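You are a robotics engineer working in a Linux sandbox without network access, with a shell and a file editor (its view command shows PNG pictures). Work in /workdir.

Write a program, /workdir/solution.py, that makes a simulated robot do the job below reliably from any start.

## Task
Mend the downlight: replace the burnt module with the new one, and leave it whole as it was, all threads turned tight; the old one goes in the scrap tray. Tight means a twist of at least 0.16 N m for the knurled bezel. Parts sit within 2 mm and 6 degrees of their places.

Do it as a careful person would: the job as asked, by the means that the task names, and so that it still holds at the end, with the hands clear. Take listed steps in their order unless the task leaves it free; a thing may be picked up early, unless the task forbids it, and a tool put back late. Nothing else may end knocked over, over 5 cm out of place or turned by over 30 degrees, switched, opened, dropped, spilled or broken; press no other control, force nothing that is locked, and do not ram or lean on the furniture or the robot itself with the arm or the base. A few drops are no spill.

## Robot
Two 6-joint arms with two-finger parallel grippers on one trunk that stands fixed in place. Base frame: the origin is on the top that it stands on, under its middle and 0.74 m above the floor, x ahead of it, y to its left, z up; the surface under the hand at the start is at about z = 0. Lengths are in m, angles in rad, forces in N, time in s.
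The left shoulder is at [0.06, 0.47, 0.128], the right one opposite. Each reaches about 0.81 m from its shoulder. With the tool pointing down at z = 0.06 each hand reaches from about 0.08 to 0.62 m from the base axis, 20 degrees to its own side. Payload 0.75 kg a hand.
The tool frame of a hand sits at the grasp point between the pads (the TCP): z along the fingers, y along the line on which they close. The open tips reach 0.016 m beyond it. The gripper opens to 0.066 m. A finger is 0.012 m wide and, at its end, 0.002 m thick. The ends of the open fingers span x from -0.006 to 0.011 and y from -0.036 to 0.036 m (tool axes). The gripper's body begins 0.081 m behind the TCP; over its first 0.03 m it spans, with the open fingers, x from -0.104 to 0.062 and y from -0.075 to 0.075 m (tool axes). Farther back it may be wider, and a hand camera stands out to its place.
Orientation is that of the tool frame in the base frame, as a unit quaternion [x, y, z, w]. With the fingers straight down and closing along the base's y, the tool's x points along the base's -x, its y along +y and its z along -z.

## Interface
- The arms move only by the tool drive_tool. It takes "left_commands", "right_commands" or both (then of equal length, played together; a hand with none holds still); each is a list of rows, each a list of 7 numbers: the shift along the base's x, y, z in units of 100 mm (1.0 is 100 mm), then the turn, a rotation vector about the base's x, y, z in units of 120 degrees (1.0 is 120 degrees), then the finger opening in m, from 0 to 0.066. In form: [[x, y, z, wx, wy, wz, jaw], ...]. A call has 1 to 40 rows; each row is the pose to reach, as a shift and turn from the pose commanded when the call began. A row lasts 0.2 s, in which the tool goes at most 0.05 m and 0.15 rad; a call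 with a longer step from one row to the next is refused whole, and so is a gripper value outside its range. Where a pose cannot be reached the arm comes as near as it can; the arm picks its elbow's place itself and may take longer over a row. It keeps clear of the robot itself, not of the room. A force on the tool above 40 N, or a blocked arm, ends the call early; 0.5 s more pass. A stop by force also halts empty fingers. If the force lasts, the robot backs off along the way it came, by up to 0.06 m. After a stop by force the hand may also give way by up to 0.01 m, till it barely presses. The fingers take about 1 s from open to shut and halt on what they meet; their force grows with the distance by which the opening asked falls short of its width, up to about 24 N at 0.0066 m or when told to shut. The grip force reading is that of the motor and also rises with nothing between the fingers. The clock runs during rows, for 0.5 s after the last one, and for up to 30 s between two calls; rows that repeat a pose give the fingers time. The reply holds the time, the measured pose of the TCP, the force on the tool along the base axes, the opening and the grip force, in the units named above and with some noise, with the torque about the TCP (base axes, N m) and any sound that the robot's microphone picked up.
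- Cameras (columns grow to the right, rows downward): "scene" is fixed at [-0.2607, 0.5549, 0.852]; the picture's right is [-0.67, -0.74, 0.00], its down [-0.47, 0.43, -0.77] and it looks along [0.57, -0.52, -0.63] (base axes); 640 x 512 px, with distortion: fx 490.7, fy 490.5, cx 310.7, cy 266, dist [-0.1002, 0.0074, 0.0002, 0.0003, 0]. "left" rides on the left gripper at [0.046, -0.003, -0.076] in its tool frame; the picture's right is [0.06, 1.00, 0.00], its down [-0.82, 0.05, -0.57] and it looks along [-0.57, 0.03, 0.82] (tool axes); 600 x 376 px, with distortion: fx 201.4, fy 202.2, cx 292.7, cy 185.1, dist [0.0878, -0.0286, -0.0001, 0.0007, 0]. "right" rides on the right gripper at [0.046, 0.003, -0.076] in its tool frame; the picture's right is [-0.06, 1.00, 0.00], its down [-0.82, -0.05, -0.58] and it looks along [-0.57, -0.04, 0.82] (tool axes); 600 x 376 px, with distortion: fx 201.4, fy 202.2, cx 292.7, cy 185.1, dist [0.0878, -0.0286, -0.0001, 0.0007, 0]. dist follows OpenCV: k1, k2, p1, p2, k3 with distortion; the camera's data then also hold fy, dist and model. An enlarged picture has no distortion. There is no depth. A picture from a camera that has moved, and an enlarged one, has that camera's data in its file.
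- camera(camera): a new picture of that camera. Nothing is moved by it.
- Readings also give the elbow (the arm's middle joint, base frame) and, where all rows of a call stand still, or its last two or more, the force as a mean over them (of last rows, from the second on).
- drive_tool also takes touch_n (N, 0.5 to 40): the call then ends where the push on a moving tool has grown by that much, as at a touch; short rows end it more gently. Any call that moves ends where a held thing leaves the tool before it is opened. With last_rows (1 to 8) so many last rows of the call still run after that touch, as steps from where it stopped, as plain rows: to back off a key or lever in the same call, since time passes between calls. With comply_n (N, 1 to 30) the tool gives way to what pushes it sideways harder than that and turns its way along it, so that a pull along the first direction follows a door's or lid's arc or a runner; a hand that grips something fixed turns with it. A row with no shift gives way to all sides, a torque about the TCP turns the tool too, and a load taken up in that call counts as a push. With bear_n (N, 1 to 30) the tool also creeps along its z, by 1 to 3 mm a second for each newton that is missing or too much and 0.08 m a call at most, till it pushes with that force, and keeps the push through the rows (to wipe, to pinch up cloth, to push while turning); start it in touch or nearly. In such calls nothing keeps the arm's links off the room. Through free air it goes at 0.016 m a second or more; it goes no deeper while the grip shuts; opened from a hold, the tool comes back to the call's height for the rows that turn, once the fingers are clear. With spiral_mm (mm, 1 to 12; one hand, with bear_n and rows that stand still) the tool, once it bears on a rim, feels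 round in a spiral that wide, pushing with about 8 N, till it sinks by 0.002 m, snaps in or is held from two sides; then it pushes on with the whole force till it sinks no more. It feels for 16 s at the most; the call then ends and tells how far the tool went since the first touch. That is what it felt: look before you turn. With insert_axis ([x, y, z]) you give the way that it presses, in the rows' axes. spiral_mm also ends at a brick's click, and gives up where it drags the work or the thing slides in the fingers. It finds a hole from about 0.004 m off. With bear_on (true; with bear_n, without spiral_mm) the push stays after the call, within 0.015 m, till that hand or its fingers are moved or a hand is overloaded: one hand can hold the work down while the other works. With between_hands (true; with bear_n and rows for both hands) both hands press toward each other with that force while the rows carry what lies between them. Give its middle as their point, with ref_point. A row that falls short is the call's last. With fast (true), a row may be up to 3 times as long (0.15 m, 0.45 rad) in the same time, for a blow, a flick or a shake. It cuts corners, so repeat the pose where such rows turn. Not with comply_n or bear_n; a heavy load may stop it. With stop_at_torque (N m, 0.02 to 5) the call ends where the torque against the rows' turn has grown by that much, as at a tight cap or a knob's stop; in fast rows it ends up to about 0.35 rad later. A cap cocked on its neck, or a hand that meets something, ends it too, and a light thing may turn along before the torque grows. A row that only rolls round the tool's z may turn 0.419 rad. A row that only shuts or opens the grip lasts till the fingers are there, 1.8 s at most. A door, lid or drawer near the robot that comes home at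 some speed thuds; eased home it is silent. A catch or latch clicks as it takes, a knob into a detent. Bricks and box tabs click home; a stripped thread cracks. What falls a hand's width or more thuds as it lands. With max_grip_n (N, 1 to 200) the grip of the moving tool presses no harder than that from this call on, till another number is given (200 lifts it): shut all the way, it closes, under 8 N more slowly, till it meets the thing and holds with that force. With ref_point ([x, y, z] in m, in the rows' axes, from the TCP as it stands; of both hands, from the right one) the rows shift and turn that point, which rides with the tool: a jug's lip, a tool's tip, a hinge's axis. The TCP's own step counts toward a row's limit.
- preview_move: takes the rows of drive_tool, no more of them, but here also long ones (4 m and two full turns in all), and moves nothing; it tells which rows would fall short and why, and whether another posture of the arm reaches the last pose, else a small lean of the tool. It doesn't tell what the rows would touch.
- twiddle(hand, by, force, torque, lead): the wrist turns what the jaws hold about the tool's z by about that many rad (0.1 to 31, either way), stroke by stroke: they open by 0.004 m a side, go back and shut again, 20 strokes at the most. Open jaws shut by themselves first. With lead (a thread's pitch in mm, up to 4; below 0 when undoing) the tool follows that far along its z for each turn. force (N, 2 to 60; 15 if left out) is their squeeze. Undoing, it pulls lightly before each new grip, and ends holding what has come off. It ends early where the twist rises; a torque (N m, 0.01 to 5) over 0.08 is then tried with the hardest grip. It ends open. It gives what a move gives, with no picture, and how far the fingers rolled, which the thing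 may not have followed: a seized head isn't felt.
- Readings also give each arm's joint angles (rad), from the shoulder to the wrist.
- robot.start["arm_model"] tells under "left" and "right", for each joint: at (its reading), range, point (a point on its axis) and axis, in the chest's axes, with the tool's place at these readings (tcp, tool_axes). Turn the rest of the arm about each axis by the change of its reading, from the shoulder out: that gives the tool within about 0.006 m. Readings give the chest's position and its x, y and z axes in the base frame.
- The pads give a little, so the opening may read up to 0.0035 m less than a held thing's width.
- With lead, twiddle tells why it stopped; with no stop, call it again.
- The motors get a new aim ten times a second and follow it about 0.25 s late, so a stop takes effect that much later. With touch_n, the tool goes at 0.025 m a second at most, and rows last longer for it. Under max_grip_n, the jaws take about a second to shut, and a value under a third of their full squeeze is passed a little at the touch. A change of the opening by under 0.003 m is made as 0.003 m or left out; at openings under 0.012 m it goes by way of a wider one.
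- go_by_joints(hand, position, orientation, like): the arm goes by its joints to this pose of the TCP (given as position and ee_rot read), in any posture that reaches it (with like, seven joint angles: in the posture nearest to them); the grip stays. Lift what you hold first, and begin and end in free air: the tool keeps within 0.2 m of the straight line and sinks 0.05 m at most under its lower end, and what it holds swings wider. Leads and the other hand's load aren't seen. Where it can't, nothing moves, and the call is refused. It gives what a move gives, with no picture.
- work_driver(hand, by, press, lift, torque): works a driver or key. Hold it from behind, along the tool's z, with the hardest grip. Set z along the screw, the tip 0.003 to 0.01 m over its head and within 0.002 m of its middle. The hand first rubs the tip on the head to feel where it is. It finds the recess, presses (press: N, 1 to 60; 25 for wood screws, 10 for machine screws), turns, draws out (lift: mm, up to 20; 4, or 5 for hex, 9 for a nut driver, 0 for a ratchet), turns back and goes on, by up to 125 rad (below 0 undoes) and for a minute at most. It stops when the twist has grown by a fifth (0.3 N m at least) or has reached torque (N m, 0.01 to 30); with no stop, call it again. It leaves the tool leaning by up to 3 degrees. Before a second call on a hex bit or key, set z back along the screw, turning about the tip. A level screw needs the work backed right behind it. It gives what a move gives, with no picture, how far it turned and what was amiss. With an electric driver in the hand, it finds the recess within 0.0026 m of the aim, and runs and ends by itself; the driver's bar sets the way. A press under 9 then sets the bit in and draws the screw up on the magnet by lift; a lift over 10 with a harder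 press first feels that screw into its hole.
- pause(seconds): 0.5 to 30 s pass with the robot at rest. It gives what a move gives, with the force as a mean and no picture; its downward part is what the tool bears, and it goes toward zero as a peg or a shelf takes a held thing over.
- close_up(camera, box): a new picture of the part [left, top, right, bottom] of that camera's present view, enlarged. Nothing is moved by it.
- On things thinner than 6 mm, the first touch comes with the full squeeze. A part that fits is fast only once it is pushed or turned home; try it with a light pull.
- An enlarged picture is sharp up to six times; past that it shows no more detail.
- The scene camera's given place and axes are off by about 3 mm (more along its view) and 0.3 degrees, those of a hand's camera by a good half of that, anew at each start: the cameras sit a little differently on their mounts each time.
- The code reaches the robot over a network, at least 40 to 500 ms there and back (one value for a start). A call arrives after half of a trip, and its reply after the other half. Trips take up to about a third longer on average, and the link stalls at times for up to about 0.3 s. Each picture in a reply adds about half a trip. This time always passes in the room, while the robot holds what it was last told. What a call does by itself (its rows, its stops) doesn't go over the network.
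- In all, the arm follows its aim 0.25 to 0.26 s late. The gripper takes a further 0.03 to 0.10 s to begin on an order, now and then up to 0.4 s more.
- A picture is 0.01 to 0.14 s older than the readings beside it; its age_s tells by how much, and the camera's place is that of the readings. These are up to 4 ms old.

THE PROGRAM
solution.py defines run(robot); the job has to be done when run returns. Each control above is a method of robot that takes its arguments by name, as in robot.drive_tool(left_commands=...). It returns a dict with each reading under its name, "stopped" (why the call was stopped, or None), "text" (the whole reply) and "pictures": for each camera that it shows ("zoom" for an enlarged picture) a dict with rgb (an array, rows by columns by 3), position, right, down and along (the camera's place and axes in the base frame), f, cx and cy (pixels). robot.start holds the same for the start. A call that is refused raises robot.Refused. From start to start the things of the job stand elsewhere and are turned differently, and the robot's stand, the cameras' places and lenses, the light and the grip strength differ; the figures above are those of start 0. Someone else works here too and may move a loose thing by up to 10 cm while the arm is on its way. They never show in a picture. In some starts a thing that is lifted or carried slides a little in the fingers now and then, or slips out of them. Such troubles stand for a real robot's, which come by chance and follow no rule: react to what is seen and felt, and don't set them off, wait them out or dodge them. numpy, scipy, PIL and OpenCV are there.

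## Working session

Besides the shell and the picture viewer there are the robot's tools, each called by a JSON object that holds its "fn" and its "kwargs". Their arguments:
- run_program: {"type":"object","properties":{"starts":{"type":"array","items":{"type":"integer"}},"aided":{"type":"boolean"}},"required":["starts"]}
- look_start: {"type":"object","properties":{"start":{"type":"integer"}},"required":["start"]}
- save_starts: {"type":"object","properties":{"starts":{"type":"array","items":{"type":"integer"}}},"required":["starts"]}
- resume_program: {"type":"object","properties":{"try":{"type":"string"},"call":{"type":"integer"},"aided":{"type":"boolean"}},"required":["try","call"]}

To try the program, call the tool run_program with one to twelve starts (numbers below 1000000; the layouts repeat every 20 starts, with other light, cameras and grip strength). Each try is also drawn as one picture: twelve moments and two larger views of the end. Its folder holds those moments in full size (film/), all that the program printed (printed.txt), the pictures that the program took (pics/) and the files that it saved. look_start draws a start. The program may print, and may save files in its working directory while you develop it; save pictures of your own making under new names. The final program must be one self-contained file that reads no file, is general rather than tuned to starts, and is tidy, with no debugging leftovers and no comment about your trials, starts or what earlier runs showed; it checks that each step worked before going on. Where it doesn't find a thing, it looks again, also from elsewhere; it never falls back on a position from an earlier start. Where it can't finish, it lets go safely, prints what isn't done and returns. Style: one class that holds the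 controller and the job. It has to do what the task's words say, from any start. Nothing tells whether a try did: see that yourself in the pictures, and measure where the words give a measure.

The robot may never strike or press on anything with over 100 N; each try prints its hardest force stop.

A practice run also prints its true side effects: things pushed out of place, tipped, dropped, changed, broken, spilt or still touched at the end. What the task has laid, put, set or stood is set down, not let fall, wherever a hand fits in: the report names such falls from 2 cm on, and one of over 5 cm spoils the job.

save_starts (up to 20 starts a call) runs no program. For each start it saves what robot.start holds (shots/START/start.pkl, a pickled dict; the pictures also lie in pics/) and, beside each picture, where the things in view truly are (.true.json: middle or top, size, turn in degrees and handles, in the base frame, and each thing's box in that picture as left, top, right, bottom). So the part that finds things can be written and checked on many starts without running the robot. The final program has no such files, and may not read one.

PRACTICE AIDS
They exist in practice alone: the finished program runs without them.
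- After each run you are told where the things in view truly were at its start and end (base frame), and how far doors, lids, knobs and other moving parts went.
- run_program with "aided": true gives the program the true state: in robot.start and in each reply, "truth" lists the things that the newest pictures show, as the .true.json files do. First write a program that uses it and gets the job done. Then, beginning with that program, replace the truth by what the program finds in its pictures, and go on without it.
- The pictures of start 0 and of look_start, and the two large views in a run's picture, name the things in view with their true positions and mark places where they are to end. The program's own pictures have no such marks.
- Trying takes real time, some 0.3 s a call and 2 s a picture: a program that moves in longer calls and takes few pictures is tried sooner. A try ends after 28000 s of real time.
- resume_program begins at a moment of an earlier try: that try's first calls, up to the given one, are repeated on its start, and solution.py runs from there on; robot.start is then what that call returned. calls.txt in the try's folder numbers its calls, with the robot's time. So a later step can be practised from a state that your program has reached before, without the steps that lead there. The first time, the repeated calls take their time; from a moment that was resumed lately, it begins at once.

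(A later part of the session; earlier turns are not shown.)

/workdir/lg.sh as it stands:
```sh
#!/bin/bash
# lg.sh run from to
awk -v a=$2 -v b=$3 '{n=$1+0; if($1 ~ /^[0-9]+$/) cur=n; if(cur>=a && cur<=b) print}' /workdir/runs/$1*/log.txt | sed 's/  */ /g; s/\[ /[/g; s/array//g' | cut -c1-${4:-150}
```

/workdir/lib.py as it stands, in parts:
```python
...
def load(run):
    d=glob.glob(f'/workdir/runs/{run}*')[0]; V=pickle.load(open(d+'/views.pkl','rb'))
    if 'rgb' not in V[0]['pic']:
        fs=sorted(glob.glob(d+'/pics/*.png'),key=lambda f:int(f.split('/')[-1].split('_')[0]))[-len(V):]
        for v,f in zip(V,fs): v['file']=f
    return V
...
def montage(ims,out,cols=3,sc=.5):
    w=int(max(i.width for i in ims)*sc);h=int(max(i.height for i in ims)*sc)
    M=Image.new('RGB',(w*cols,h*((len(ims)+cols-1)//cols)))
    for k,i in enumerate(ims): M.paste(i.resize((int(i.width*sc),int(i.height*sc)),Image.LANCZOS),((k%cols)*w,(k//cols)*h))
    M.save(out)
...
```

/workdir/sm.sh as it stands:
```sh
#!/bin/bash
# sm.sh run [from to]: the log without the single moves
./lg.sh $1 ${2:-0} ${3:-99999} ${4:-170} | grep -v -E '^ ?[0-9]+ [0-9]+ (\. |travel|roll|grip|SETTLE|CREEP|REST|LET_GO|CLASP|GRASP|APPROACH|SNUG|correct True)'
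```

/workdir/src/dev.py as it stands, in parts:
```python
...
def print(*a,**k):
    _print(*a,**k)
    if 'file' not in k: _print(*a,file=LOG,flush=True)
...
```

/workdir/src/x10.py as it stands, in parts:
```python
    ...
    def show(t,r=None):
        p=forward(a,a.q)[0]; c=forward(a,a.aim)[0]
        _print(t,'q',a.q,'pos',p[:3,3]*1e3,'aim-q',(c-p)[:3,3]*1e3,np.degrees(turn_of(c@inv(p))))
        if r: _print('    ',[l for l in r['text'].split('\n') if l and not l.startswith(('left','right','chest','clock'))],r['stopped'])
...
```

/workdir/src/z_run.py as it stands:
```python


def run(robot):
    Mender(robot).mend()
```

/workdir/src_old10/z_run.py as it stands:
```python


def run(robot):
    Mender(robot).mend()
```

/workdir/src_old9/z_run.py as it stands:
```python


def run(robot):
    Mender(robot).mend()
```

```bash
cd /workdir; n=$(grep -B1 'Trouble: stopped' runs/049_start150/log.txt | head -1 | awk '{print $1}'); ./sm.sh 049_start150 $((n-130)) $((n-18)) 150 | grep -E 'share|Trouble|TAKE' | cut -c1-150; ./lg.sh 049_start150 $((n-17)) $((n+1)) 140 | grep -v ====; python - <<E
from lib import *
V=[v for v in load('049_start150') if v['n']<$n][-3:]; print([(v['n'],v['tag'][0]) for v in V])
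montage([Image.open(v['file']).convert('RGB') for v in V],'mine/show.png',3,.7)
E
```

```text
200 312 sight left [247.53 90.26 7.55] ['new '] share 0.80 score 138 new module at [252.81 90.26 -0.1 ] tilt 0.3 yaw -61.7
202 321 sight left [252.81 90.26 7.5 ] ['new '] share 0.83 score 146 new module at [252.45 89.99 -0.14] tilt 0.3 yaw 118.5
206 332 sight left [252.45 89.99 7.5 ] ['new '] share 0.77 score 129 new module at [252.75 89.93 0.04] tilt 0.3 yaw -61.8
Trouble: dropped.
241 384 sight left [375. 30.83 0. ] ['new ', 'new '] share 0.82 score 57 new module at [380.12 26.34 -1.64] tilt 164.9 yaw -59.2 REJECTED
244 384 sight right [376.25 7.5 0. ] ['new ', 'new '] share 0.82 score 51 new module at [397.61 14.28 -9.05] tilt 165.3 yaw 0.0 REJECTED
256 466 sight scene [378.75 13.75 0. ] ['new ', 'new '] share 0.78 score 45 new module at [374.65 26.48 8.64] tilt 164.7 yaw -59.2 REJECTED
265 505 sight left [375. 25. 0.] ['new ', 'new '] share 0.82 score 57 new module at [379.84 26.69 -1.92] tilt 164.8 yaw 59.2 REJECTED
277 534 sight right [375. 22.5 0. ] ['new ', 'new '] share 0.81 score 54 new module at [387.16 17.45 4.37] tilt 166.1 yaw -0.0 REJECTED
281 551 sight right [380. 16.25 0. ] ['new ', 'new '] share 0.83 score 57 new module at [391.21 19.22 -2.73] tilt 166.1 yaw -0.0 REJECTED
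Trouble: the new module is nowhere to be seen.
294 594 sight left [321.42 49.48 0. ] ['new '] share 0.57 score 40 new module at [-5.52 7.69 60.8 ] tilt 176.2 yaw 179.5
294 594 TAKE new module
300 603 sight scene [378.75 13.75 0. ] ['new ', 'new '] share 0.78 score 45 new module at [374.61 26.49 8.73] tilt 164.7 yaw -59.2
300 603 TAKE new module
304 637 sight left [374.61 26.49 12.63] ['new ', 'new '] share 0.77 score 49 new module at [381.49 25.91 0.32] tilt 170.9 yaw -118.7
306 650 sight left [381.49 25.91 10.96] ['new ', 'new '] share 0.82 score 55 new module at [379.93 25.72 -2.19] tilt 164.8 yaw -59.2
313 663 . 1.1 l [58.8 -25. 13.8] tilt [13.8 -0.7] q6 -1.04 F [-2.5, 3.4, 0.9] M [-0.03, -0.01, 0.07] w 0.0579
314 664 . -0.0 l [58.2 -24. 9.2] tilt [13.8 -0.8] q6 -1.03 F [2.3, -3.8, -1.5] M [0.06, 0.01, 0.03] w 0.0579
315 665 . 1.9 l [58.2 -23.8 9.6] tilt [13.8 -0.8] q6 -1.03 F [2.6, -3.4, -1.5] M [0.01, 0.0, 0.04] w 0.0579
316 666 . 1.7 l [59.4 -23.9 11.2] tilt [14. -1.1] q6 -1.02 F [1.7, -2.8, -1.9] M [-0.03, -0.06, 0.02] w 0.0579
317 668 grip l [59.5 -23.9 11.6] tilt [13.9 -1.3] q6 -1.02 F [1.3, -2.6, -0.2] M [0.01, 0.01, -0.06] w 0.0394
317 668 CREEP left 0.005
318 669 . 5.0 l [60.7 -23.2 23.2] tilt [-15.2 0.3] q6 -1.02 F [-0.1, -0.5, -2.2] M [-0.04, 0.0, 0.01] w 0.0394
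319 670 . 5.0 l [61. -24.6 29.3] tilt [-14.8 -0.5] q6 -1.02 F [2.0, -4.0, -1.0] M [-0.01, 0.0, 0.02] w 0.0394
320 670 inspect new module at [380.74 24.78 9.97] tilt 164.8 yaw -59.0 d [0.28 -0.05 0.53] 0.6
321 670 SET_DOWN left [130. 240. 0.]
322 677 travel err [1.4 -2.1 0.5] l [61.7 -26.5 85.4] tilt [-14.9 -1. ] q6 -0.97 F [1.0, 0.2, -0.7] M [-0.03, -0.04, 0.0] w 0.0394
323 685 travel err [0.2 2.6 6.7] l [-191. 192.2 30. ] tilt [-0.5 0.1] q6 1.85 F [0.9, -1.9, -1.4] M [0.05, -0.06, 0.0] w 0.0394
324 686 travel err [-0.4 -0.5 0.8] l [-191.9 189.2 24.1] tilt [-1.7 1.1] q6 1.86 F [-0.7, 0.5, -0.7] M [0.04, 0.04, -0.01] w 0.0394
324 686 CREEP left 
325 687 . -4.0 l [-190.8 189.6 26.3] tilt [-0.9 0.5] q6 1.91 F [-0.3, 0.3, 2.1] M [0.04, 0.02, 0.01] w 0.0394
326 688 . -4.0 l [-191.2 191.2 22.3] tilt [-1.4 0.9] q6 1.92 F [-0.2, -0.1, 0.9] M [0.02, -0.01, -0.03] w 0.0394
327 689 . -4.0 l [-190.6 190.1 18.3] tilt [-1.5 1. ] q6 1.93 F [0.0, -0.4, 1.2] M [0.02, 0.02, -0.02] w 0.0394
328 690 . -4.0 l [-191.8 191.4 14.4] tilt [-1.6 0.8] q6 1.96 F [0.7, 1.8, 5.3] M [0.06, -0.01, -0.01] w 0.0394
329 691 . -2.7 l [-191.9 189.7 13.8] tilt [-2. 0.9] q6 1.97 F [-3.6, 12.1, 18.8] M [-0.02, -0.24, 0.13] w 0.0394
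329 691 LET_GO left
330 692 >> ['stops so far: 1, the hardest at 45 N', 'stopped in row 1 (left hand): the force on the tool passed its limit at 45 N (the readi
Trouble: stopped in row 1 (left hand): the force on the tool passed its limit at 45 N (the readings are from after the stop); the commanded 
331 694 >> ['stops so far: 1, the hardest at 45 N']
[(306, 'l'), (320, 'l'), (321, 's')]
```

View /workdir/mine/show.png

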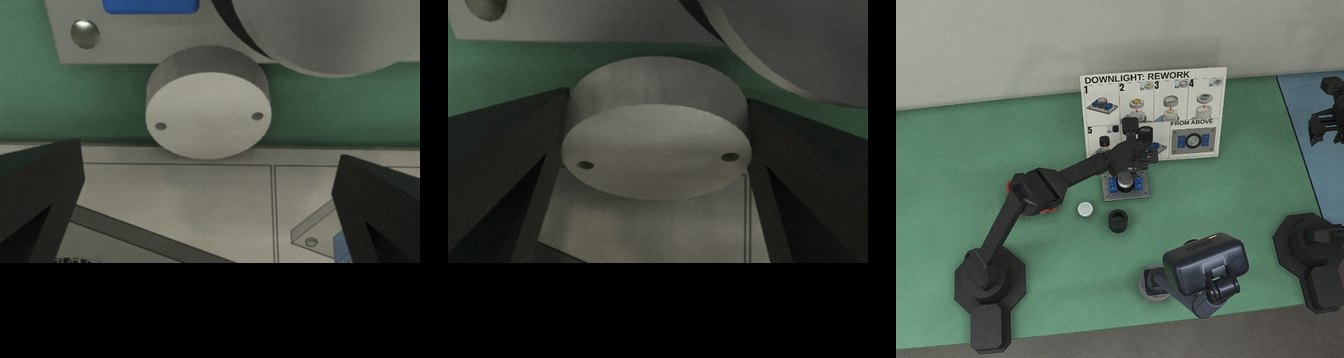

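```bash
cd /workdir; ls; wc -l src/*; cat fin.sh; cat b.sh
```

```text
__pycache__
an1.py
an2.py
an20.py
an21.py
an22.py
an23.py
an24.py
an25.py
an26.py
an27.py
an28.py
an29.py
an3.py
an30.py
an31.py
an32.py
an33.py
an4.py
an40.py
an41.py
an42.py
an43.py
an44.py
an45.py
an46.py
an47.py
an48.py
an5.py
an50.py
an51.py
an52.py
an53.py
an6.py
an60.py
an61.py
an62.py
an63.py
an64.py
an65.py
an66.py
an67.py
an7.py
an70.py
an71.py
an72.py
an73.py
an74.py
an8.py
an80.py
an81.py
an82.py
an83.py
an90.py
an91.py
an92.py
an93.py
an94.py
an95.py
an96.py
an97.py
b.sh
ba.py
ba1.py
ba2.py
const0.py
ctl.py
ctl2.py
ctl3.py
e1.py
e10.py
e11.py
e2.py
e3.py
e4.py
e5.py
e6.py
e7.py
e8.py
e9.py
ed.py
explib.py
fin.sh
head.py
jq.py
kin.py
lg.sh
lib.py
lint.py
mine
mont.py
p1.py
p2.py
p3.py
p4.py
p5.py
pics
runs
shots
show.py
sm.sh
solution.py
src
src_old1
src_old10
src_old2
src_old3
src_old4
src_old5
src_old6
src_old7
src_old8
src_old9
start0
t1.py
t2.py
t3.py
t42.sh
vis.py
   177 src/a_geom.py
   560 src/b_vision.py
   469 src/c_ctl.py
   444 src/d_job.py
    70 src/dev.py
     1 src/mark.py
    21 src/x1.py
    23 src/x10.py
    18 src/x11.py
     8 src/x12.py
    28 src/x2.py
    26 src/x3.py
     8 src/x4.py
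    19 src/x5.py
    18 src/x6.py
     4 src/x7.py
    49 src/x8.py
    23 src/x9.py
     4 src/z_run.py
  1970 total
#!/bin/bash
cd /workdir/src; cat a_geom.py b_vision.py c_ctl.py d_job.py z_run.py > ../mine/final.py; python -m py_compile ../mine/final.py
#!/bin/bash
cd /workdir/src; cat a_geom.py b_vision.py c_ctl.py $( [ -f d_job.py ] && echo d_job.py ) dev.py "$@" > ../solution.py; python -m py_compile ../solution.py
```

```bash
cd /workdir; cat src/d_job.py
```

```text
    # ------------------------------------------------------------ getting ready

    def survey(self):
        """Find the lamp, and choose the arm that works there."""
        try:
            self.jig = self.locate(LAMP, "scene")
        except RuntimeError:
            self.jig = self.locate(LAMP, *self.arms)
        self.places = {part: shifted(self.jig, UP * part.seat) for part in (BURNT, REFLECTOR, LENS, BEZEL)}
        self.worker, self.lost_at = self.arms["left" if self.jig[1, 3] > -0.025 else "right"], self.jig[:3, 3]
        self.rest(self.other(self.worker))

    def sight_jig(self, arm, rough):
        """Correct an arm's model by a look at the jig, if that is made out."""
        view, guesses = self.look(arm.side, self.jig[:3, 3] + 0.04 * UP, 0.09 if rough else 0.065), [self.jig]
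        if rough:
            turns = np.vstack([(0, 0, 0), 0.08 * np.eye(3), -0.08 * np.eye(3)])
            guesses = [slide(view, self.jig @ frame(turn=turn), lamp_outline, 70)[0] for turn in turns]
        found = best_of([fit(view, guess, lamp_outline, reaches=(12, 8, 4, 3, 3) if rough else (8, 4, 3))
                         for guess in guesses], 0.8 if rough else 0.6)
        return found and self.correct(arm, view, found, self.jig, [1e-4] * 3 + [1e-3] * 3) is not None

    def calibrate(self):
        """Learn the working arm's errors by looking at the jig from several sides."""
        arm, middle = self.worker, self.jig[:3, 3]
        bearing, sightings = self.bearing(arm, middle), 0
        self.rest(self.other(arm))
        self.uncalibrate(arm)
        for heading, lean, offset in 2 * [
                (0, 0.2, (-0.02, 0, 0.16)), (0, 0.3, (0, 0, 0.125)), (0.8, 0.4, (-0.05, -0.05, 0.14)),
                (-0.8, 0.4, (-0.05, 0.05, 0.14)), *((turn, 0, (-0.005, 0, 0.125)) for turn in (-2, 2, 0))]:
            point = place(frame(middle, UP * bearing), offset) + UP * (0 if sightings else 0.01)
            self.travel(arm, tool_pose(point, bearing + heading, lean))
            if (sightings and self.sight_jig(arm, rough=False)) or self.sight_jig(arm, rough=True):
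                sightings += 1
            if sightings >= 6 and heading == lean == 0:
                self.calibrated = True
                return
        raise RuntimeError("the hand's camera does not make out the jig")

    # ------------------------------------------------------------ taking

    def placer(self, part):
        """The arm that puts a part where it belongs."""
        if part is BURNT:
            return min(self.arms.values(), key=lambda arm: apart(self.tray[:3, 3], arm.shoulder))
        return self.worker

    def taker(self, part, point):
        """The arm that takes a part from a place: the one that puts it where it belongs, if it reaches that far."""
        if self.at_lamp(point):
            return self.worker
        return min(self.arms.values(),
                   key=lambda arm: (max(REACH, apart(point, arm.shoulder)), arm is not self.placer(part)))

    def opening(self, part, point):
        return OPEN if self.at_lamp(point) else min(OPEN, 2 * part.radius + 0.017)

    def crowding(self, tool, points, posts):
        """A cost for a hand that comes near posts, the trunk or the back of the bench."""
        outside, back = place(tool, points), max(place(tool, PADS)[0] + 0.02, self.back())
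        astray = max(0, 0.075 - apart(outside, 0).min(), (outside @ (1, 0, -0.7)).max() - back)
        return 1000 * max(0, lift(outside, posts, 0.003, 3)) + 100 * astray

    def grasps(self, arm, part, pose):
        """The costs and tool poses of the ways to take a part, the best first.

        A good one has room and a clear view, differs from those tried, and lets the part be seated or righted."""
        point = place(pose, UP * (part.hold if tilt_of(pose) < 1 else part.waist))
        point[2] = max(point[2], base_of(part, pose)[2] + 0.009)
        bearing, posts = self.bearing(arm, point), self.obstacles(but=part)
        points = np.vstack([hull(self.opening(part, point)) - back * UP for back in (0, HOVER / 2, HOVER)])
        sightline, options = np.linspace(PADS, arm.mount[:3, 3] - HOVER * UP, 8)[1:], []
        for heading in bearing + np.linspace(-2.6, 2.6, 53):
            for lean in LEANS[0] + 0.02, -0.3, 0, LEAN, 0.6, LEANS[1] - 0.01:
                tool = tool_pose((0, 0, 0), heading, lean)
                square = swing(tool[:3, 1], unit(tool[:3, 1] - pose[:3, 2] * (pose[:3, 2] @ tool[:3, 1])))
                if norm(square) < 0.35:
                    tool = frame(point, square) @ tool
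                    cost = laying(part, pose[:3, 2] @ tool[:3, :3])[0] + 3 * norm(square) ** 2
                    cost += 0.1 * (heading - bearing) ** 2 + 0.5 * (lean - LEAN) ** 2
                    cost += self.crowding(tool, points, posts)
                    cost += 100 * max(0, lift(place(tool, sightline), posts, 0.015, 10))
                    cost += 4 * sum(likeness(tool, tried) for tried in self.tried)
                    if part is NEW and arm is self.worker:
                        at_pins = heading + self.pin_turn(pose) - self.bearing(arm, self.jig[:3, 3])
                        cost += 0.5 * wrap(at_pins, np.pi) ** 2
                    options.append((cost, tool))
        options.sort(key=itemgetter(0))
        return ((cost, tool) for cost, tool in options if self.reaches(arm, tool, tool @ frame(-HOVER * UP)))

    def give_up(self, part, pose):
        """Note that a part is not to be had where it was thought to be."""
        self.forget(part)
        self.bare.append(middle_of(part, pose))

    def best_grasp(self, arm, part, pose):
        for _, tool in self.grasps(arm, part, pose):
            return tool
        self.give_up(part, pose)
        raise RuntimeError(f"the {part.name} is out of reach")

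    def hover(self, arm, part, pose, goal):
        """Stand back from a grasp and look; gives the part that is seen there, if any."""
        self.lost_at, seen = middle_of(part, pose), None
        try:
            self.hop(arm, goal @ frame(-HOVER * UP))
            seen = self.sight(arm.side, self.lost_at)
        finally:
            if not seen:
                self.give_up(part, pose)
                self.tried.append(goal)
        return seen

    def approach(self, arm, part, pose):
        """Hover over a part and see how it lies; gives its pose and the tool's for it, or None if it has gone."""
        goal = self.best_grasp(arm, part, pose)
        for _ in range(3):
            seen = self.hover(arm, part, pose, goal) or self.sight(arm.side, self.lost_at, 0.04)
            top, pose = self.uppermost(seen) if seen else (None, None)
            if top is not part:
                return None
            before, goal = goal, self.best_grasp(arm, part, pose)
            if likeness(before, goal) > 0.75:
                break
        return pose, goal

    def grasp(self, arm, part, pose, goal):
        """Come down round a part and shut the fingers on it, with their tips just clear of what it lies on."""
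        self.forget(part)
        self.tried.append(goal)
        self.travel(arm, shifted(goal, UP * (post_of(part, pose)[2] + 0.012 - place(goal, PADS)[2])))
        short = self.creep(arm, goal, 0.007)
        if short > 0.004:
            raise RuntimeError(f"the fingers meet something on their way to the {part.name}")
        if short > 0.001:
            goal = shifted(goal, UP * (short + 0.0015))
            self.creep(arm, goal)
        self.settle(arm, goal, 0.001)
        self.grip(arm, 0)
        if not self.holds(arm, part):
            raise RuntimeError(f"the fingers missed the {part.name}")
        arm.part, arm.held = part, inv(self.hand(arm)) @ pose

    def take(self, wanted):
        """Pick up a part from the lamp or the bench, or first what lies on it."""
        part, pose = self.uppermost(wanted)
        point = middle_of(part, pose)
        arm = self.taker(part, point)
        self.rest(self.other(arm))
        arm.jaw = self.opening(part, point)
        plan = self.approach(arm, part, pose)
        if plan:
            self.grasp(arm, part, *plan)
            start, nested = self.hand(arm), (part.entry - part.seat) * self.at_lamp(point)
            if self.creep(arm, shifted(start, UP * (nested + 0.012)), 0.005) > 0.006 and nested:
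                self.creep(arm, start)
                self.screwed = part is BEZEL
                self.release(arm)
                raise RuntimeError(f"the {part.name} is stuck")
            self.check_hold(arm)
            self.tried, self.bare, self.lenient = [], [], False

    # ------------------------------------------------------------ putting down

    def handy(self, arm):
        """Whether the part in a hand is held so that it can go to its place."""
        return laying(arm.part, arm.held[:3, 2])[0] < 0.2

    def free_spot(self, arm, relay=False):
        """A bare place on the bench near the lamp; for a relay, one that both arms reach."""
        spots, middle, posts = grid((0.13, 0.45), (-0.45, 0.45), 0.01), self.jig[:3, 3], self.obstacles()
        clutter = coverage(self.look("scene"), spots, ("not green", np.vstack([ring(0.02, 0), ring(0.05, 0)])))
        cost, room = apart(spots, middle) + 0.3 * clutter, 0.07 if self.handy(arm) else 0.14
        limits = [(apart(spots[:, None, :2], posts[:, :2]) - posts[:, 3]).min(1) - room,
                  middle[0] - 0.02 - spots[:, 0], apart(spots, 0) - 0.1 - room]
        for user in self.arms.values() if relay else [arm]:
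            limits += [REACH - 0.02 - apart(spots, user.shoulder), apart(spots, user.shoulder) - 0.24]
        if not relay:
            cost += 0.5 * np.maximum(0, REACH - apart(spots, self.other(arm).shoulder))
        return spots[(cost - 30 * np.minimum(0, limits).sum(0)).argmin()]

    def carrying(self, arm, point, heading=None):
        """The tool pose that has the held part standing on a point, facing as it does or another way.

        Over the lamp, the new module's holes are in line with the pins."""
        up = laying(arm.part, arm.held[:3, 2])[1]
        tool = tool_pose(point, heading_of(self.hand(arm)) if heading is None else heading, lean_of(up))
        pose = frame(turn=swing(tool[:3, :3] @ up, UP)) @ tool @ arm.held
        if arm.part is NEW and self.at_lamp(point):
            pose = frame(turn=UP * self.pin_turn(pose)) @ pose
        return stood(arm.part, pose, point) @ inv(arm.held)

    def facing(self, arm, point):
        """The way to face at a point: along the arm if it can, or as suits the next grasp of a part to be righted."""
        part, bearing = arm.part, self.bearing(arm, point)

        def cost(heading):
            tool = self.carrying(arm, point, heading)
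            q = self.joints_for(arm, tool)
            effort = 0.1 * (heading - bearing) ** 2 + 0.3 * q[3] ** 2 + 100 * (not is_easy(q))
            if self.handy(arm) or not is_easy(q):
                return effort
            pose = stood(part, tool @ arm.held, point * LEVEL)
            regrasp = next(self.grasps(self.taker(part, point), part, pose), [30])[0]
            return effort + regrasp + self.crowding(pose @ inv(arm.held), hull(OPEN), self.obstacles())

        return min(bearing + np.linspace(-2.4, 2.4, 13), key=cost)

    def carry_to(self, arm, point):
        """Carry the held part to a point, and level it there if it has turned a little in the fingers."""
        for _ in range(3):
            self.hop(arm, self.carrying(arm, point, self.facing(arm, point)))
            if self.handy(arm):
                self.check_hold(arm)
            if not self.handy(arm) or norm(self.miss(arm, self.carrying(arm, point))[1]) < 0.04:
                return
            self.rise(arm, 0.008)

    def let_go(self, arm):
        """Open the fingers and rise clear of what they held."""
        part, arm.part = arm.part, None
        if arm.jaw == 0:
            self.grip(arm, min(OPEN, 2 * part.radius + 0.014) if part else OPEN)
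        self.creep(arm, shifted(self.hand(arm), UP * ((part or BEZEL).radius + 0.002)), 0.008)
        self.rise(arm, 0.018)

    def release(self, arm):
        """Leave the held part where it stands."""
        pose = self.hand(arm) @ arm.held
        self.places.update(pieces(arm.part, pose))
        self.lost_at = middle_of(arm.part, pose)
        self.let_go(arm)

    def set_down(self, arm, point):
        """Lower the held part on to a level surface, let it go and see how it stands."""
        self.carry_to(arm, point + 0.014 * UP)
        exact = arm is self.worker and self.handy(arm)
        if self.creep(arm, self.carrying(arm, point - UP * (0 if exact else 0.004))) > 0.012:
            raise RuntimeError(f"something is in the way of the {arm.part.name}")
        part = arm.part
        self.release(arm)
        if not self.sight(arm.side, self.lost_at):
            self.forget(part)
        if self.stack() and self.in_order():
            self.review()

    def scrap(self, arm):
        """Lay the held module in the tray, if that is still at its place."""
        point = self.tray[:3, 3]
        self.carry_to(arm, point + 0.06 * UP)
        self.tray = None
        self.tray = self.locate(TRAY, arm.side, "scene", self.other(arm).side)
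        if apart(self.tray[:3, 3], point) < 0.015:
            self.set_down(arm, self.tray[:3, 3] + TRAY_FLOOR * UP)

    def seat(self, arm):
        """Put the held part in its place on the lamp, unless it has turned too far in the fingers."""
        part, middle = arm.part, self.jig[:3, 3]
        offsets = np.array([(0, 0, 0), *-ring(0.001, 0, 4), (0, 0, 0)]) - (DRIFT, 0, 0)
        for point in place(frame(middle, UP * self.bearing(arm, middle)), offsets):
            self.carry_to(arm, middle + UP * (part.entry + 0.018))
            if not self.handy(arm):
                return
            entry = self.carrying(arm, point + UP * (part.entry + 0.003))
            if self.creep(arm, entry) < 0.004:
                self.settle(arm, entry, 0.0006)
                if self.creep(arm, shifted(entry, UP * (part.seat - part.entry - 0.003)), 0.003) < 0.0022:
                    self.release(arm)
                    return self.review()
                self.creep(arm, shifted(entry, UP * 0.005))
            self.rise(arm, 0.01)
        raise RuntimeError(f"the {part.name} does not go home")

    def deliver(self, arm):
        """Put the held part where it belongs; or else on the bench, to wait, to be righted or for the other arm."""
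        relay = arm is not self.placer(arm.part)
        if relay or not self.handy(arm) or not (arm.part is BURNT or self.is_due(arm.part)):
            self.set_down(arm, self.free_spot(arm, relay))
        elif arm.part is BURNT:
            self.scrap(arm)
        else:
            self.seat(arm)

    # ------------------------------------------------------------ the thread

    def clasp(self, arm, height, roll):
        """Take the bezel on the lamp with the hand upright and its last joint at an angle."""
        point = self.jig[:3, 3] + UP * (height + BEZEL.hold)
        bearing, arm.jaw = self.bearing(arm, point), OPEN
        goal = tool_pose(point, bearing - roll)
        if norm(self.miss(arm, goal)[0]) > 0.008:
            self.hop(arm, tool_pose(point + 0.04 * UP, bearing))
            self.roll(arm, roll - arm.q[5])
            self.travel(arm, shifted(goal, 0.03 * UP))
            self.creep(arm, goal, 0.007)
        else:
            self.roll(arm, roll - arm.q[5])
        self.settle(arm, goal, 0.001)
        self.grip(arm, 0)
        if not self.holds(arm, BEZEL):
            raise RuntimeError("the fingers missed the bezel")

    def unclasp(self, arm, guess):
        """Open the hand, turn it to the front and measure the height of the bezel."""
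        self.grip(arm, OPEN)
        for roll in 0, 0.8, -0.8:
            self.roll(arm, roll - arm.q[5])
            pose = self.inspect(arm, BEZEL, shifted(self.jig, UP * guess))
            if pose is not None:
                self.places[BEZEL] = pose
                return pose[2, 3]
        raise RuntimeError("the bezel is not seen on the lamp")

    def unscrew(self):
        """Turn the bezel out until it stops rising."""
        arm, height = self.worker, TIGHT_HEIGHT
        for _ in range(8):
            self.clasp(arm, height, ROLL_LIMIT)
            self.roll(arm, -2 * ROLL_LIMIT, 0.2)
            before, height = height, self.unclasp(arm, height + 0.001)
            if height > BEZEL.seat - 0.001 and height - before < 0.0009:
                self.screwed = False
                return self.let_go(arm)
        raise RuntimeError("the bezel does not come loose")

    def snug(self, arm, wanted):
        """Turn on in small steps until the twist is as wanted or the fingers slip; gives the twist reached."""
        start, twists = self.hand(arm), [0, 0]
        while len(twists) < 16 and np.mean(twists[-2:]) < wanted and arm.q[5] < ROLL_LIMIT + 0.1:
            self.roll(arm, 0.05)
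            if norm(self.miss(arm, start)[0][:2]) > 0.002:
                break
            twists.append(self.twist(arm))
        return np.convolve(twists, [0.5, 0.5]).max()

    def tighten(self):
        """Turn the bezel in until it is down and the twist has grown well beyond that of the running thread."""
        arm, height, running, wanted = self.worker, self.places[BEZEL][2, 3], [], 1.5 * TIGHT_TWIST
        self.screwed = True
        for _ in range(9):
            self.clasp(arm, height, -ROLL_LIMIT)
            growth = 0
            if self.roll(arm, 2 * ROLL_LIMIT, 0.2, stop_at_torque=0.1):
                idle = np.median(running or [0.1])
                growth = self.snug(arm, idle + wanted) - idle
            else:
                running.append(self.twist(arm))
            height = self.unclasp(arm, max(TIGHT_HEIGHT, height - 0.001))
            if growth >= wanted and height < TIGHT_HEIGHT + 0.001:
                self.tight = True
                print(f"The bezel is down and holds a twist of over {growth:.2f} N m.")
                return self.let_go(arm)
            if growth >= wanted:
                break
            if growth > TIGHT_TWIST / 2:
                wanted = max(TIGHT_TWIST, wanted - 0.03)
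        self.unscrew()
        self.take(BEZEL)
        raise RuntimeError("the bezel does not screw down tight")

    # ------------------------------------------------------------ the job

    def step(self):
        """Do the next thing that the places of the parts call for."""
        if self.jig is None:
            self.survey()
        elif self.tray is None:
            self.tray = self.locate(TRAY, "scene", *self.arms)
        elif self.holder():
            self.deliver(self.holder())
        elif self.missing():
            self.find()
        elif not self.calibrated:
            self.calibrate()
        elif not self.in_order() and self.screwed and BEZEL in self.stack():
            self.unscrew()
        elif not self.in_order():
            self.take(self.stack()[-1])
        elif not self.scrapped():
            self.take(BURNT)
        elif len(self.stack()) < len(MENDED):
            self.take(MENDED[len(self.stack())])
        else:
            self.tighten()

    def unload(self, arm):
        """Put down a part that may hang anywhere in the fingers, feeling for the bench."""
        self.creep(arm, shifted(self.hand(arm), 0.025 * UP), 0.008)
        spot = self.free_spot(arm)
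        self.hop(arm, self.carrying(arm, spot + 0.035 * UP, self.facing(arm, spot)), spare=0.025)
        self.creep(arm, self.carrying(arm, spot - 0.004 * UP))

    def free_hands(self):
        """Put down what is still held, and get the hands into free air."""
        self.ask("pause", seconds=1)
        for arm in self.arms.values():
            self.halt(arm)
            if arm.part and self.width(arm) > 0.01:
                self.unload(arm)
            if arm.part:
                self.lost_at = place(self.hand(arm), PADS)
            if arm.jaw == 0 or self.hand(arm)[2, 3] < 0.11:
                self.let_go(arm)

    def recover(self):
        self.free_hands()
        if self.calibrated:
            self.uncalibrate(self.other(self.worker))
            self.review()

    def withdraw(self):
        self.free_hands()
        for arm in self.arms.values():
            self.rest(arm)

    def works(self, action):
        try:
            action()
        except (RuntimeError, ValueError, cv2.error) as trouble:
            print(f"Trouble: {trouble}.")
            return False
        return True

    def undone(self):
        jobs = [] if self.scrapped() else ["the burnt module is not in the scrap tray"]
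        jobs += [f"the {part.name} is not fitted" for part in MENDED if self.jig is None or not self.seated(part)]
        return jobs if self.tight else jobs + ["the bezel is not tightened on the mended lamp"]

    def mend(self):
        """Work step by step, recovering from each trouble, until the lamp is whole or there is no getting on."""
        action, troubles = self.step, 0
        for _ in range(MOST_STEPS):
            if self.works(action):
                action = self.step
            else:
                action, troubles = self.recover, troubles + 1
            if self.tight or troubles > MOST_TROUBLES:
                break
        for _ in range(3):
            if self.works(self.withdraw):
                break
        print("Not done: " + "; ".join(self.undone()) + "." if self.undone() else "The downlight is mended.")
```

```bash
cd /workdir; cat src/a_geom.py; sed -n 1,200p src/b_vision.py
```

```text
"""Mend a downlight: swap its burnt module for the new one and screw it together again."""
from collections import namedtuple
from contextlib import suppress
from functools import partial
from itertools import islice
from operator import itemgetter
from types import SimpleNamespace

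import cv2
import numpy as np
from numpy.linalg import inv, norm
from scipy.spatial.transform import Rotation

UP = np.array([0.0, 0.0, 1.0])
LEVEL = np.array([1.0, 1.0, 0.0])
DOWN = np.diag([-1.0, 1.0, -1.0, 1.0])
OPEN = 0.066
PADS = np.array([0.0, 0.0, 0.012])  # the place in the tool's frame where parts are held
HOVER = 0.06  # how far a hand stands back from a part to look at it
LEAN = 0.25  # of the fingers, as a rule
LEANS = -0.72, 0.98  # beyond these the gripper's body meets the bench
REACH = 0.575  # level, from the shoulder
JOINTS = [0, 1, 3, 4, 5, 6]
MIRROR = np.array([-1.0, 1, 1, -1, 1, -1])  # makes the left joints count like the right ones
PLAY = np.array([5.5, 10.0, 8.5, 2.0, 2.5, 7.0]) / 1e3  # how far each joint trails its aim
SAG = np.array([0, 0.012, 0.014, 0, 0, 0])  # how far each joint hangs below its aim
DRIFT = 0.0004  # how far a hand gives outward as it goes down
LOWEST, HIGHEST = np.array([(-3, 3), (-1.78, 1.2), (0.35, 3.08), (-3, 3), (-1.8, 2.18), (-np.inf, np.inf)]).T
ROLL_LIMIT = 2.8
TIGHT_HEIGHT = 0.0485  # of the bezel's foot
TIGHT_TWIST = 0.16
TRAY_FLOOR = 0.004
BLOCK_HEIGHT = 0.031
MOST_STEPS, MOST_TROUBLES = 100, 14
FAINT, CLEAR = 35, 60  # scores of a fit that may be a part, and of one that surely is

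# Spread of the arm's errors: joint offsets, give under gravity, camera mount, foot of the arm.
ARM_ERRORS = np.r_[[0.035] * 6, 0, 0.02, 0.01, 0, 0.01, 0, [0.002] * 3, [0.004] * 3, 0.008, 0.008, 0.004]


# ---------------------------------------------------------------- geometry

def frame(shift=(0, 0, 0), turn=(0, 0, 0)):
    pose = np.eye(4)
    pose[:3, :3] = cv2.Rodrigues(np.array(turn, float))[0]
    pose[:3, 3] = shift
    return pose


def pose_of(position, axes):
    return frame(position, Rotation.from_matrix(np.array(axes, float).T).as_rotvec())


def turn_of(pose):
    return Rotation.from_matrix(pose[:3, :3]).as_rotvec()


def twist_of(pose):
    return np.r_[pose[:3, 3], turn_of(pose)]


def place(pose, points):
    return np.asarray(points, float) @ pose[:3, :3].T + pose[:3, 3]


def shifted(pose, by):
    return frame(by) @ pose


def unit(v):
    return v / (norm(v, axis=-1, keepdims=True) + 1e-12)


def wrap(angle, period=2 * np.pi):
    return (angle + period / 2) % period - period / 2


def yaw_of(pose):
    return np.arctan2(pose[1, 0], pose[0, 0])


def heading_of(tool):
    """The way a hand faces: at right angles to the line on which it closes."""
    return np.arctan2(-tool[0, 1], tool[1, 1])


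def tilt_of(pose):
    return np.arccos(np.clip(pose[2, 2], -1, 1))


def swing(a, b):
    """The shortest turn that takes direction a to direction b."""
    axis = np.cross(a, b)
    return unit(axis) * np.arctan2(norm(axis), a @ b)


def tool_pose(point, heading, lean=0.0):
    """Fingers down with their pads at a point, their tips leaning forward."""
    return frame(point, UP * heading) @ DOWN @ frame(turn=(0, -lean, 0)) @ frame(-PADS)


def lean_of(up):
    """How far a tool leans forward, given the direction in its frame that points up."""
    return np.arctan2(-up[0], -up[2])


def apart(a, b):
    """The level distance between points."""
    return norm((a - b)[..., :2], axis=-1)


def likeness(a, b):
    """One for equal poses; it fades over a few centimetres or half a radian."""
    return np.exp(-np.square(twist_of(inv(a) @ b) / np.repeat([0.03, 0.6], 3)).sum())


def ramp(x, low, high):
    return np.clip((x - low) / (high - low), 0, 1)


# ---------------------------------------------------------------- kinematics

def forward(arm, q):
    """Tool pose and Jacobian at the joint angles q."""
    pose, axes, points = np.eye(4), [], []
    for axis, point, angle in zip(arm.axes, arm.points, q - arm.zero):
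        axes.append(pose[:3, :3] @ axis)
        points.append(place(pose, point))
        link = frame(turn=axis * angle)
        link[:3, 3] = point - link[:3, :3] @ point
        pose = pose @ link
    pose = pose @ arm.tool
    axes = np.array(axes)
    return pose, np.vstack([np.cross(axes, pose[:3, 3] - points).T, axes.T])


def inverse(arm, goal, q, offsets=0.0):
    """Readings near q of joints with some offsets, for a tool pose or as close to it as the arm gets."""
    q = np.clip(q, LOWEST, HIGHEST)
    for _ in range(25):
        pose, jac = forward(arm, q + offsets)
        error = np.r_[goal[:3, 3] - pose[:3, 3], turn_of(goal @ inv(pose))]
        if np.abs(error).max() < 1e-5:
            break
        downhill = jac.T @ error
        jac *= np.where(downhill < 0, q > LOWEST, q < HIGHEST)
        step = np.linalg.solve(jac.T @ jac + (1e-5 + 0.02 * error @ error) * np.eye(6), jac.T @ error)
        q = np.clip(q + step * min(1, 0.4 / (np.abs(step).max() + 1e-9)), LOWEST, HIGHEST)
    return q


def is_easy(q):
    """Whether joint angles keep clear of their limits, with the wrist well bent."""
    within = (LOWEST + 0.1 < q).all() and (q < HIGHEST - 0.1).all()
    return within and q[4] > 0.4 and abs(q[3]) < 1.9 and abs(q[5]) < ROLL_LIMIT


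def short_steps(arm, start, end):
    """The step between two sets of joint angles, cut into pieces that fit into a row."""
    step = twist_of(inv(forward(arm, start)[0]) @ forward(arm, end)[0])
    turn_limit = 0.41 if np.array_equal(start[:5], end[:5]) else 0.14
    stops = np.linspace(start, end, int(max(norm(step[:3]) / 0.046, norm(step[3:]) / turn_limit)) + 2)
    return [end] if len(stops) == 2 else [q for a, b in zip(stops, stops[1:]) for q in short_steps(arm, a, b)]


def joint_offsets(arm, q, errors):
    return errors[:6] + errors[6:12] * forward(arm, q)[1][2]


def true_tool(arm, q, errors):
    """Where the tool really is when the joints read q."""
    return shifted(forward(arm, q + joint_offsets(arm, q, errors))[0], errors[18:])


def true_camera(arm, q, errors):
    return true_tool(arm, q, errors) @ frame(errors[12:15], errors[15:18]) @ arm.mount


# ---------------------------------------------------------------- pictures

BENCH = np.array([92.0, 134.0, 108.0])  # pictures are balanced so that the bench has this colour


def camera_pose(picture):
    return pose_of(picture["position"], [picture["right"], picture["down"], picture["along"]])


def project(lens, points):
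    """Pixels of points given in the camera's frame."""
    depth = np.maximum(points[..., 2], 1e-3)
    x, y = points[..., 0] / depth, points[..., 1] / depth
    if lens.get("dist") is not None:
        r2 = np.minimum(x * x + y * y, 2.5)
        bend = 1 + lens["dist"][0] * r2 + lens["dist"][1] * r2 * r2
        x, y = x * bend, y * bend
    return np.stack([lens["f"] * x + lens["cx"], lens.get("fy", lens["f"]) * y + lens["cy"]], -1)


def make_view(picture, pose):
    """A colour-balanced picture with a soft mask for each colour that matters."""
    image = cv2.GaussianBlur(np.asarray(picture["rgb"], np.float32), (0, 0), 0.7)
    r, g, b = cv2.split(image)
    bench = (g > 1.2 * r) & (g > 1.1 * b) & (g > 50)
    if bench.mean() > 0.01:
        image *= (BENCH / np.median(image[bench], axis=0)).astype(np.float32)
    r, g, b = cv2.split(image)
    light = (r + g + b) / 3
    scale = light + 15
    green = ramp((g - np.maximum(r, b)) / scale, 0.06, 0.14) * ramp(light, 35, 50)
    blue = ramp((b - np.maximum(r, g)) / scale, 0.15, 0.35) * ramp(b, 40, 60)
    yellow = ramp((np.minimum(r, g) - b) / scale, 0.42, 0.6)
    red = ramp((r - g) / scale, 0.4, 0.7)
    brown = ramp((r - b) / scale, 0.18, 0.3) * (1 - yellow) * (1 - red)
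    grey = (1 - green) * (1 - blue) * (1 - yellow) * (1 - red) * (1 - brown)
    masks = dict(green=green, blue=blue, yellow=yellow, red=red, brown=brown, any=np.ones_like(light),
                 dim=ramp(light, 85, 65) * (1 - blue) * (1 - brown) * (1 - red),
                 dark=grey * ramp(light, 75, 55), pale=grey * ramp(light, 55, 75))
    return SimpleNamespace(lens=picture, pose=pose, image=image, light=light, masks=masks)


def shrunk(view, factor):
    """A view with fewer pixels."""
    lens = view.lens
    return make_view(dict(rgb=cv2.resize(view.image, None, fx=factor, fy=factor, interpolation=cv2.INTER_AREA),
                          f=lens["f"] * factor, fy=lens.get("fy", lens["f"]) * factor, dist=lens.get("dist"),
                          cx=(lens["cx"] + 0.5) * factor - 0.5, cy=(lens["cy"] + 0.5) * factor - 0.5), view.pose)


def mask(view, colours):
    if colours not in view.masks:
        view.masks[colours] = np.minimum(1, sum(view.masks[name] for name in colours.split()))
    return view.masks[colours]


def sample(image, pixels):
    flat = pixels.reshape(len(pixels), -1, 2).astype(np.float32)
    values = cv2.remap(image, flat[..., 0], flat[..., 1], cv2.INTER_LINEAR, borderMode=cv2.BORDER_CONSTANT)
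    return values.reshape(pixels.shape[:-1] + image.shape[2:])


# ---------------------------------------------------------------- outlines
# An edge is its points with their directions along it and outward. An outline is a list of
# (edge, colours inside, colours outside) in a thing's own frame, as seen from an eye in that frame.

SHADES = {"lighter": 1, "darker": -1}


def rim(radius, z, count=90, x=0):
    """A level circle."""
    angle = np.arange(count) * 2 * np.pi / count
    out = np.c_[np.cos(angle), np.sin(angle), 0 * angle]
    return out * radius + (x, 0, z), out[:, [1, 0, 2]] * (-1, 1, 0), out


def ring(radius, z, count=16):
    return rim(radius, z, count)[0]


def only(edge, keep):
    return tuple(part[keep] for part in edge)


def join(edges):
    return tuple(np.concatenate(part) for part in zip(*edges))


def mark(eye, edge, way, steep=0.2):
    """A rim on a face that looks up (way 1) or down (way -1), where it is seen steeply enough."""
    return only(edge, way * unit(eye - edge[0])[:, 2] > steep)


def crease(eye, radius, z, way):
    """The near side of the rim of such a face."""
    edge = mark(eye, rim(radius, z), way, 0.1)
    return only(edge, (unit((eye - edge[0]) * LEVEL) * edge[2]).sum(1) > 0.15)


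def turned(eye, *corners):
    """The silhouette of a round body whose convex profile has these corners (radius, z), from its foot up."""
    corners, edges = np.array(corners), []
    faces = np.vstack([(0, -1), unit(np.diff(corners, axis=0))[:, ::-1] * (1, -1), (0, 1)])
    for corner, below, above in zip(corners, faces, faces[1:]):
        points, along, out = rim(*corner)
        normals = np.array([out * face[0] + UP * face[1] for face in (below, above)])
        shown = (normals * (eye - points)).sum(2) > 0
        edges.append(only((points, along, normals.sum(0)), shown[0] != shown[1]))
    (radius, low), (_, high) = corners[corners[:, 0] == corners[:, 0].max()]
    if norm(eye[:2]) > radius:
        for way in -1, 1:
            angle = np.arctan2(eye[1], eye[0]) + way * np.arccos(radius / norm(eye[:2]))
            out = np.array([np.cos(angle), np.sin(angle), 0])
            edges.append(stretch(out * radius + UP * low, out * radius + UP * high, out, 0.0014))
    return join(edges)


def stretch(start, end, out, step=0.002):
    points = np.linspace(start, end, int(norm(end - start) / step) + 1)[1:-1]
    return points, np.tile(unit(end - start), (len(points), 1)), np.tile(out, (len(points), 1))


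def block(eye, low, high, rounding):
    """The silhouette of a box with rounded edges."""
    corners, edges = np.array([np.add(low, rounding), np.subtract(high, rounding)]), []
    for axis in range(3):
        a, b = (axis + 1) % 3, (axis + 2) % 3
        for i, j in np.ndindex(2, 2):
            ends, out = corners.copy(), np.zeros(3)
            ends[:, a], ends[:, b], out[a], out[b] = corners[i, a], corners[j, b], 2 * i - 1, 2 * j - 1
            faces = out * (eye - ends[0]) > rounding
            if faces[a] != faces[b]:
                across = unit(np.cross(ends[1] - ends[0], eye - ends[0]))
                across *= np.sign(across @ out)
                edges.append(stretch(*(ends + rounding * across), across))
    return join(edges)


def past_cylinder(edge, eye, radius, low, high):
    """What an upright cylinder leaves in sight of an edge."""
    points, ray = edge[0], eye - edge[0] + 1e-12
    span = np.sort(np.c_[low - points[:, 2], high - points[:, 2]] / ray[:, 2:], 1).clip(0, 1)
    nearest = -(points[:, :2] * ray[:, :2]).sum(1) / (ray[:, :2] ** 2).sum(1)
    nearest = np.clip(nearest, span[:, 0], span[:, 1])
    return only(edge, (span[:, 1] <= span[:, 0]) | (apart(points + nearest[:, None] * ray, 0) > radius))


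def past_box(edge, eye, low, high):
    """What a box leaves in sight of an edge."""
    a, b = ((corner - edge[0]) / (eye - edge[0] + 1e-12) for corner in (low, high))
    return only(edge, np.maximum(np.minimum(a, b).max(1), 0) >= np.minimum(np.maximum(a, b).min(1), 1))


def lamp_outline(eye):
    """The jig's plate and its two blue blocks, with the closed lamp between them."""
    blocks = [np.array([(-0.0221, y, 0.0063), (0.0221, y + 0.0232, BLOCK_HEIGHT)]) for y in (0.027, -0.0502)]
    corners = np.array([(1, 1, 1), (-1, 1, 1), (-1, -1, 1), (1, -1, 1)]) * (0.045, 0.07, 0.0085)
    plate = join([stretch(a, b, unit((a + b) * LEVEL)) for a, b in zip(corners, np.roll(corners, 1, 0))])
    for low, high in blocks:
        plate = past_box(plate, eye, low - 0.002, high + 0.002)
    jaws = join([block(eye, low, high, 0.00225) for low, high in blocks])
    bezel = turned(eye, (0.0287, 0.0485), (0.0287, 0.0987), (0.0273, 0.1))
    return [(past_cylinder(plate, eye, 0.031, 0, 0.105), "pale", "green"),
            (past_cylinder(only(jaws, jaws[0][:, 2] > 0.0115), eye, 0.031, 0, 0.105), "blue", "pale green"),
            (only(bezel, bezel[0][:, 2] > 0.049), "dim", "lighter")]


def bezel_outline(eye):
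    return [(turned(eye, (0.0287, 0), (0.0287, 0.0502), (0.0273, 0.0515)), "dim", "lighter"),
            (mark(eye, rim(0.019, 0.0515), 1), "any", "any"),
            (mark(eye, rim(0.0257, 0), -1), "any", "any")]


def grooves(eye, z):
    """The outermost dark ring on the lens."""
    return [(mark(eye, rim(0.01636, z), 1, 0.5), "any", "lighter"),
            (mark(eye, rim(0.01486, z), 1, 0.5), "any", "darker")]


def lens_outline(eye):
    disc = turned(eye, (0.0225, 0.005), (0.0225, 0.01175), (0.0213, 0.013))
    boss = turned(eye, (0.0165, 0), (0.0183, 0.002), (0.0183, 0.005))
    creases = [crease(eye, 0.0225, 0.01175, 1), crease(eye, 0.0225, 0.005, -1),
               crease(eye, 0.0165, 0, -1), past_cylinder(boss, eye, 0.0225, 0.0049, 0.013)]
    return [(past_cylinder(disc, eye, 0.0175, 0, 0.005), "pale", "green dark blue red"), (join(creases), "any", "any"),
            *grooves(eye, 0.013)]


def reflector_foot(eye):
    return join([crease(eye, 0.0225, 0, -1), mark(eye, rim(0.0134, 0), -1)])


def reflector_outline(eye):
    """It mirrors whatever is round it, so its edges have no colours of their own."""
    mouth = [crease(eye, 0.0225, 0.018, 1), mark(eye, rim(0.0196, 0.018), 1), mark(eye, rim(0.0124, 0.0028), 1, 0.85)]
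    return [(join([turned(eye, (0.0225, 0), (0.0225, 0.018)), reflector_foot(eye), *mouth]), "any", "any")]


def pair_outline(eye):
```

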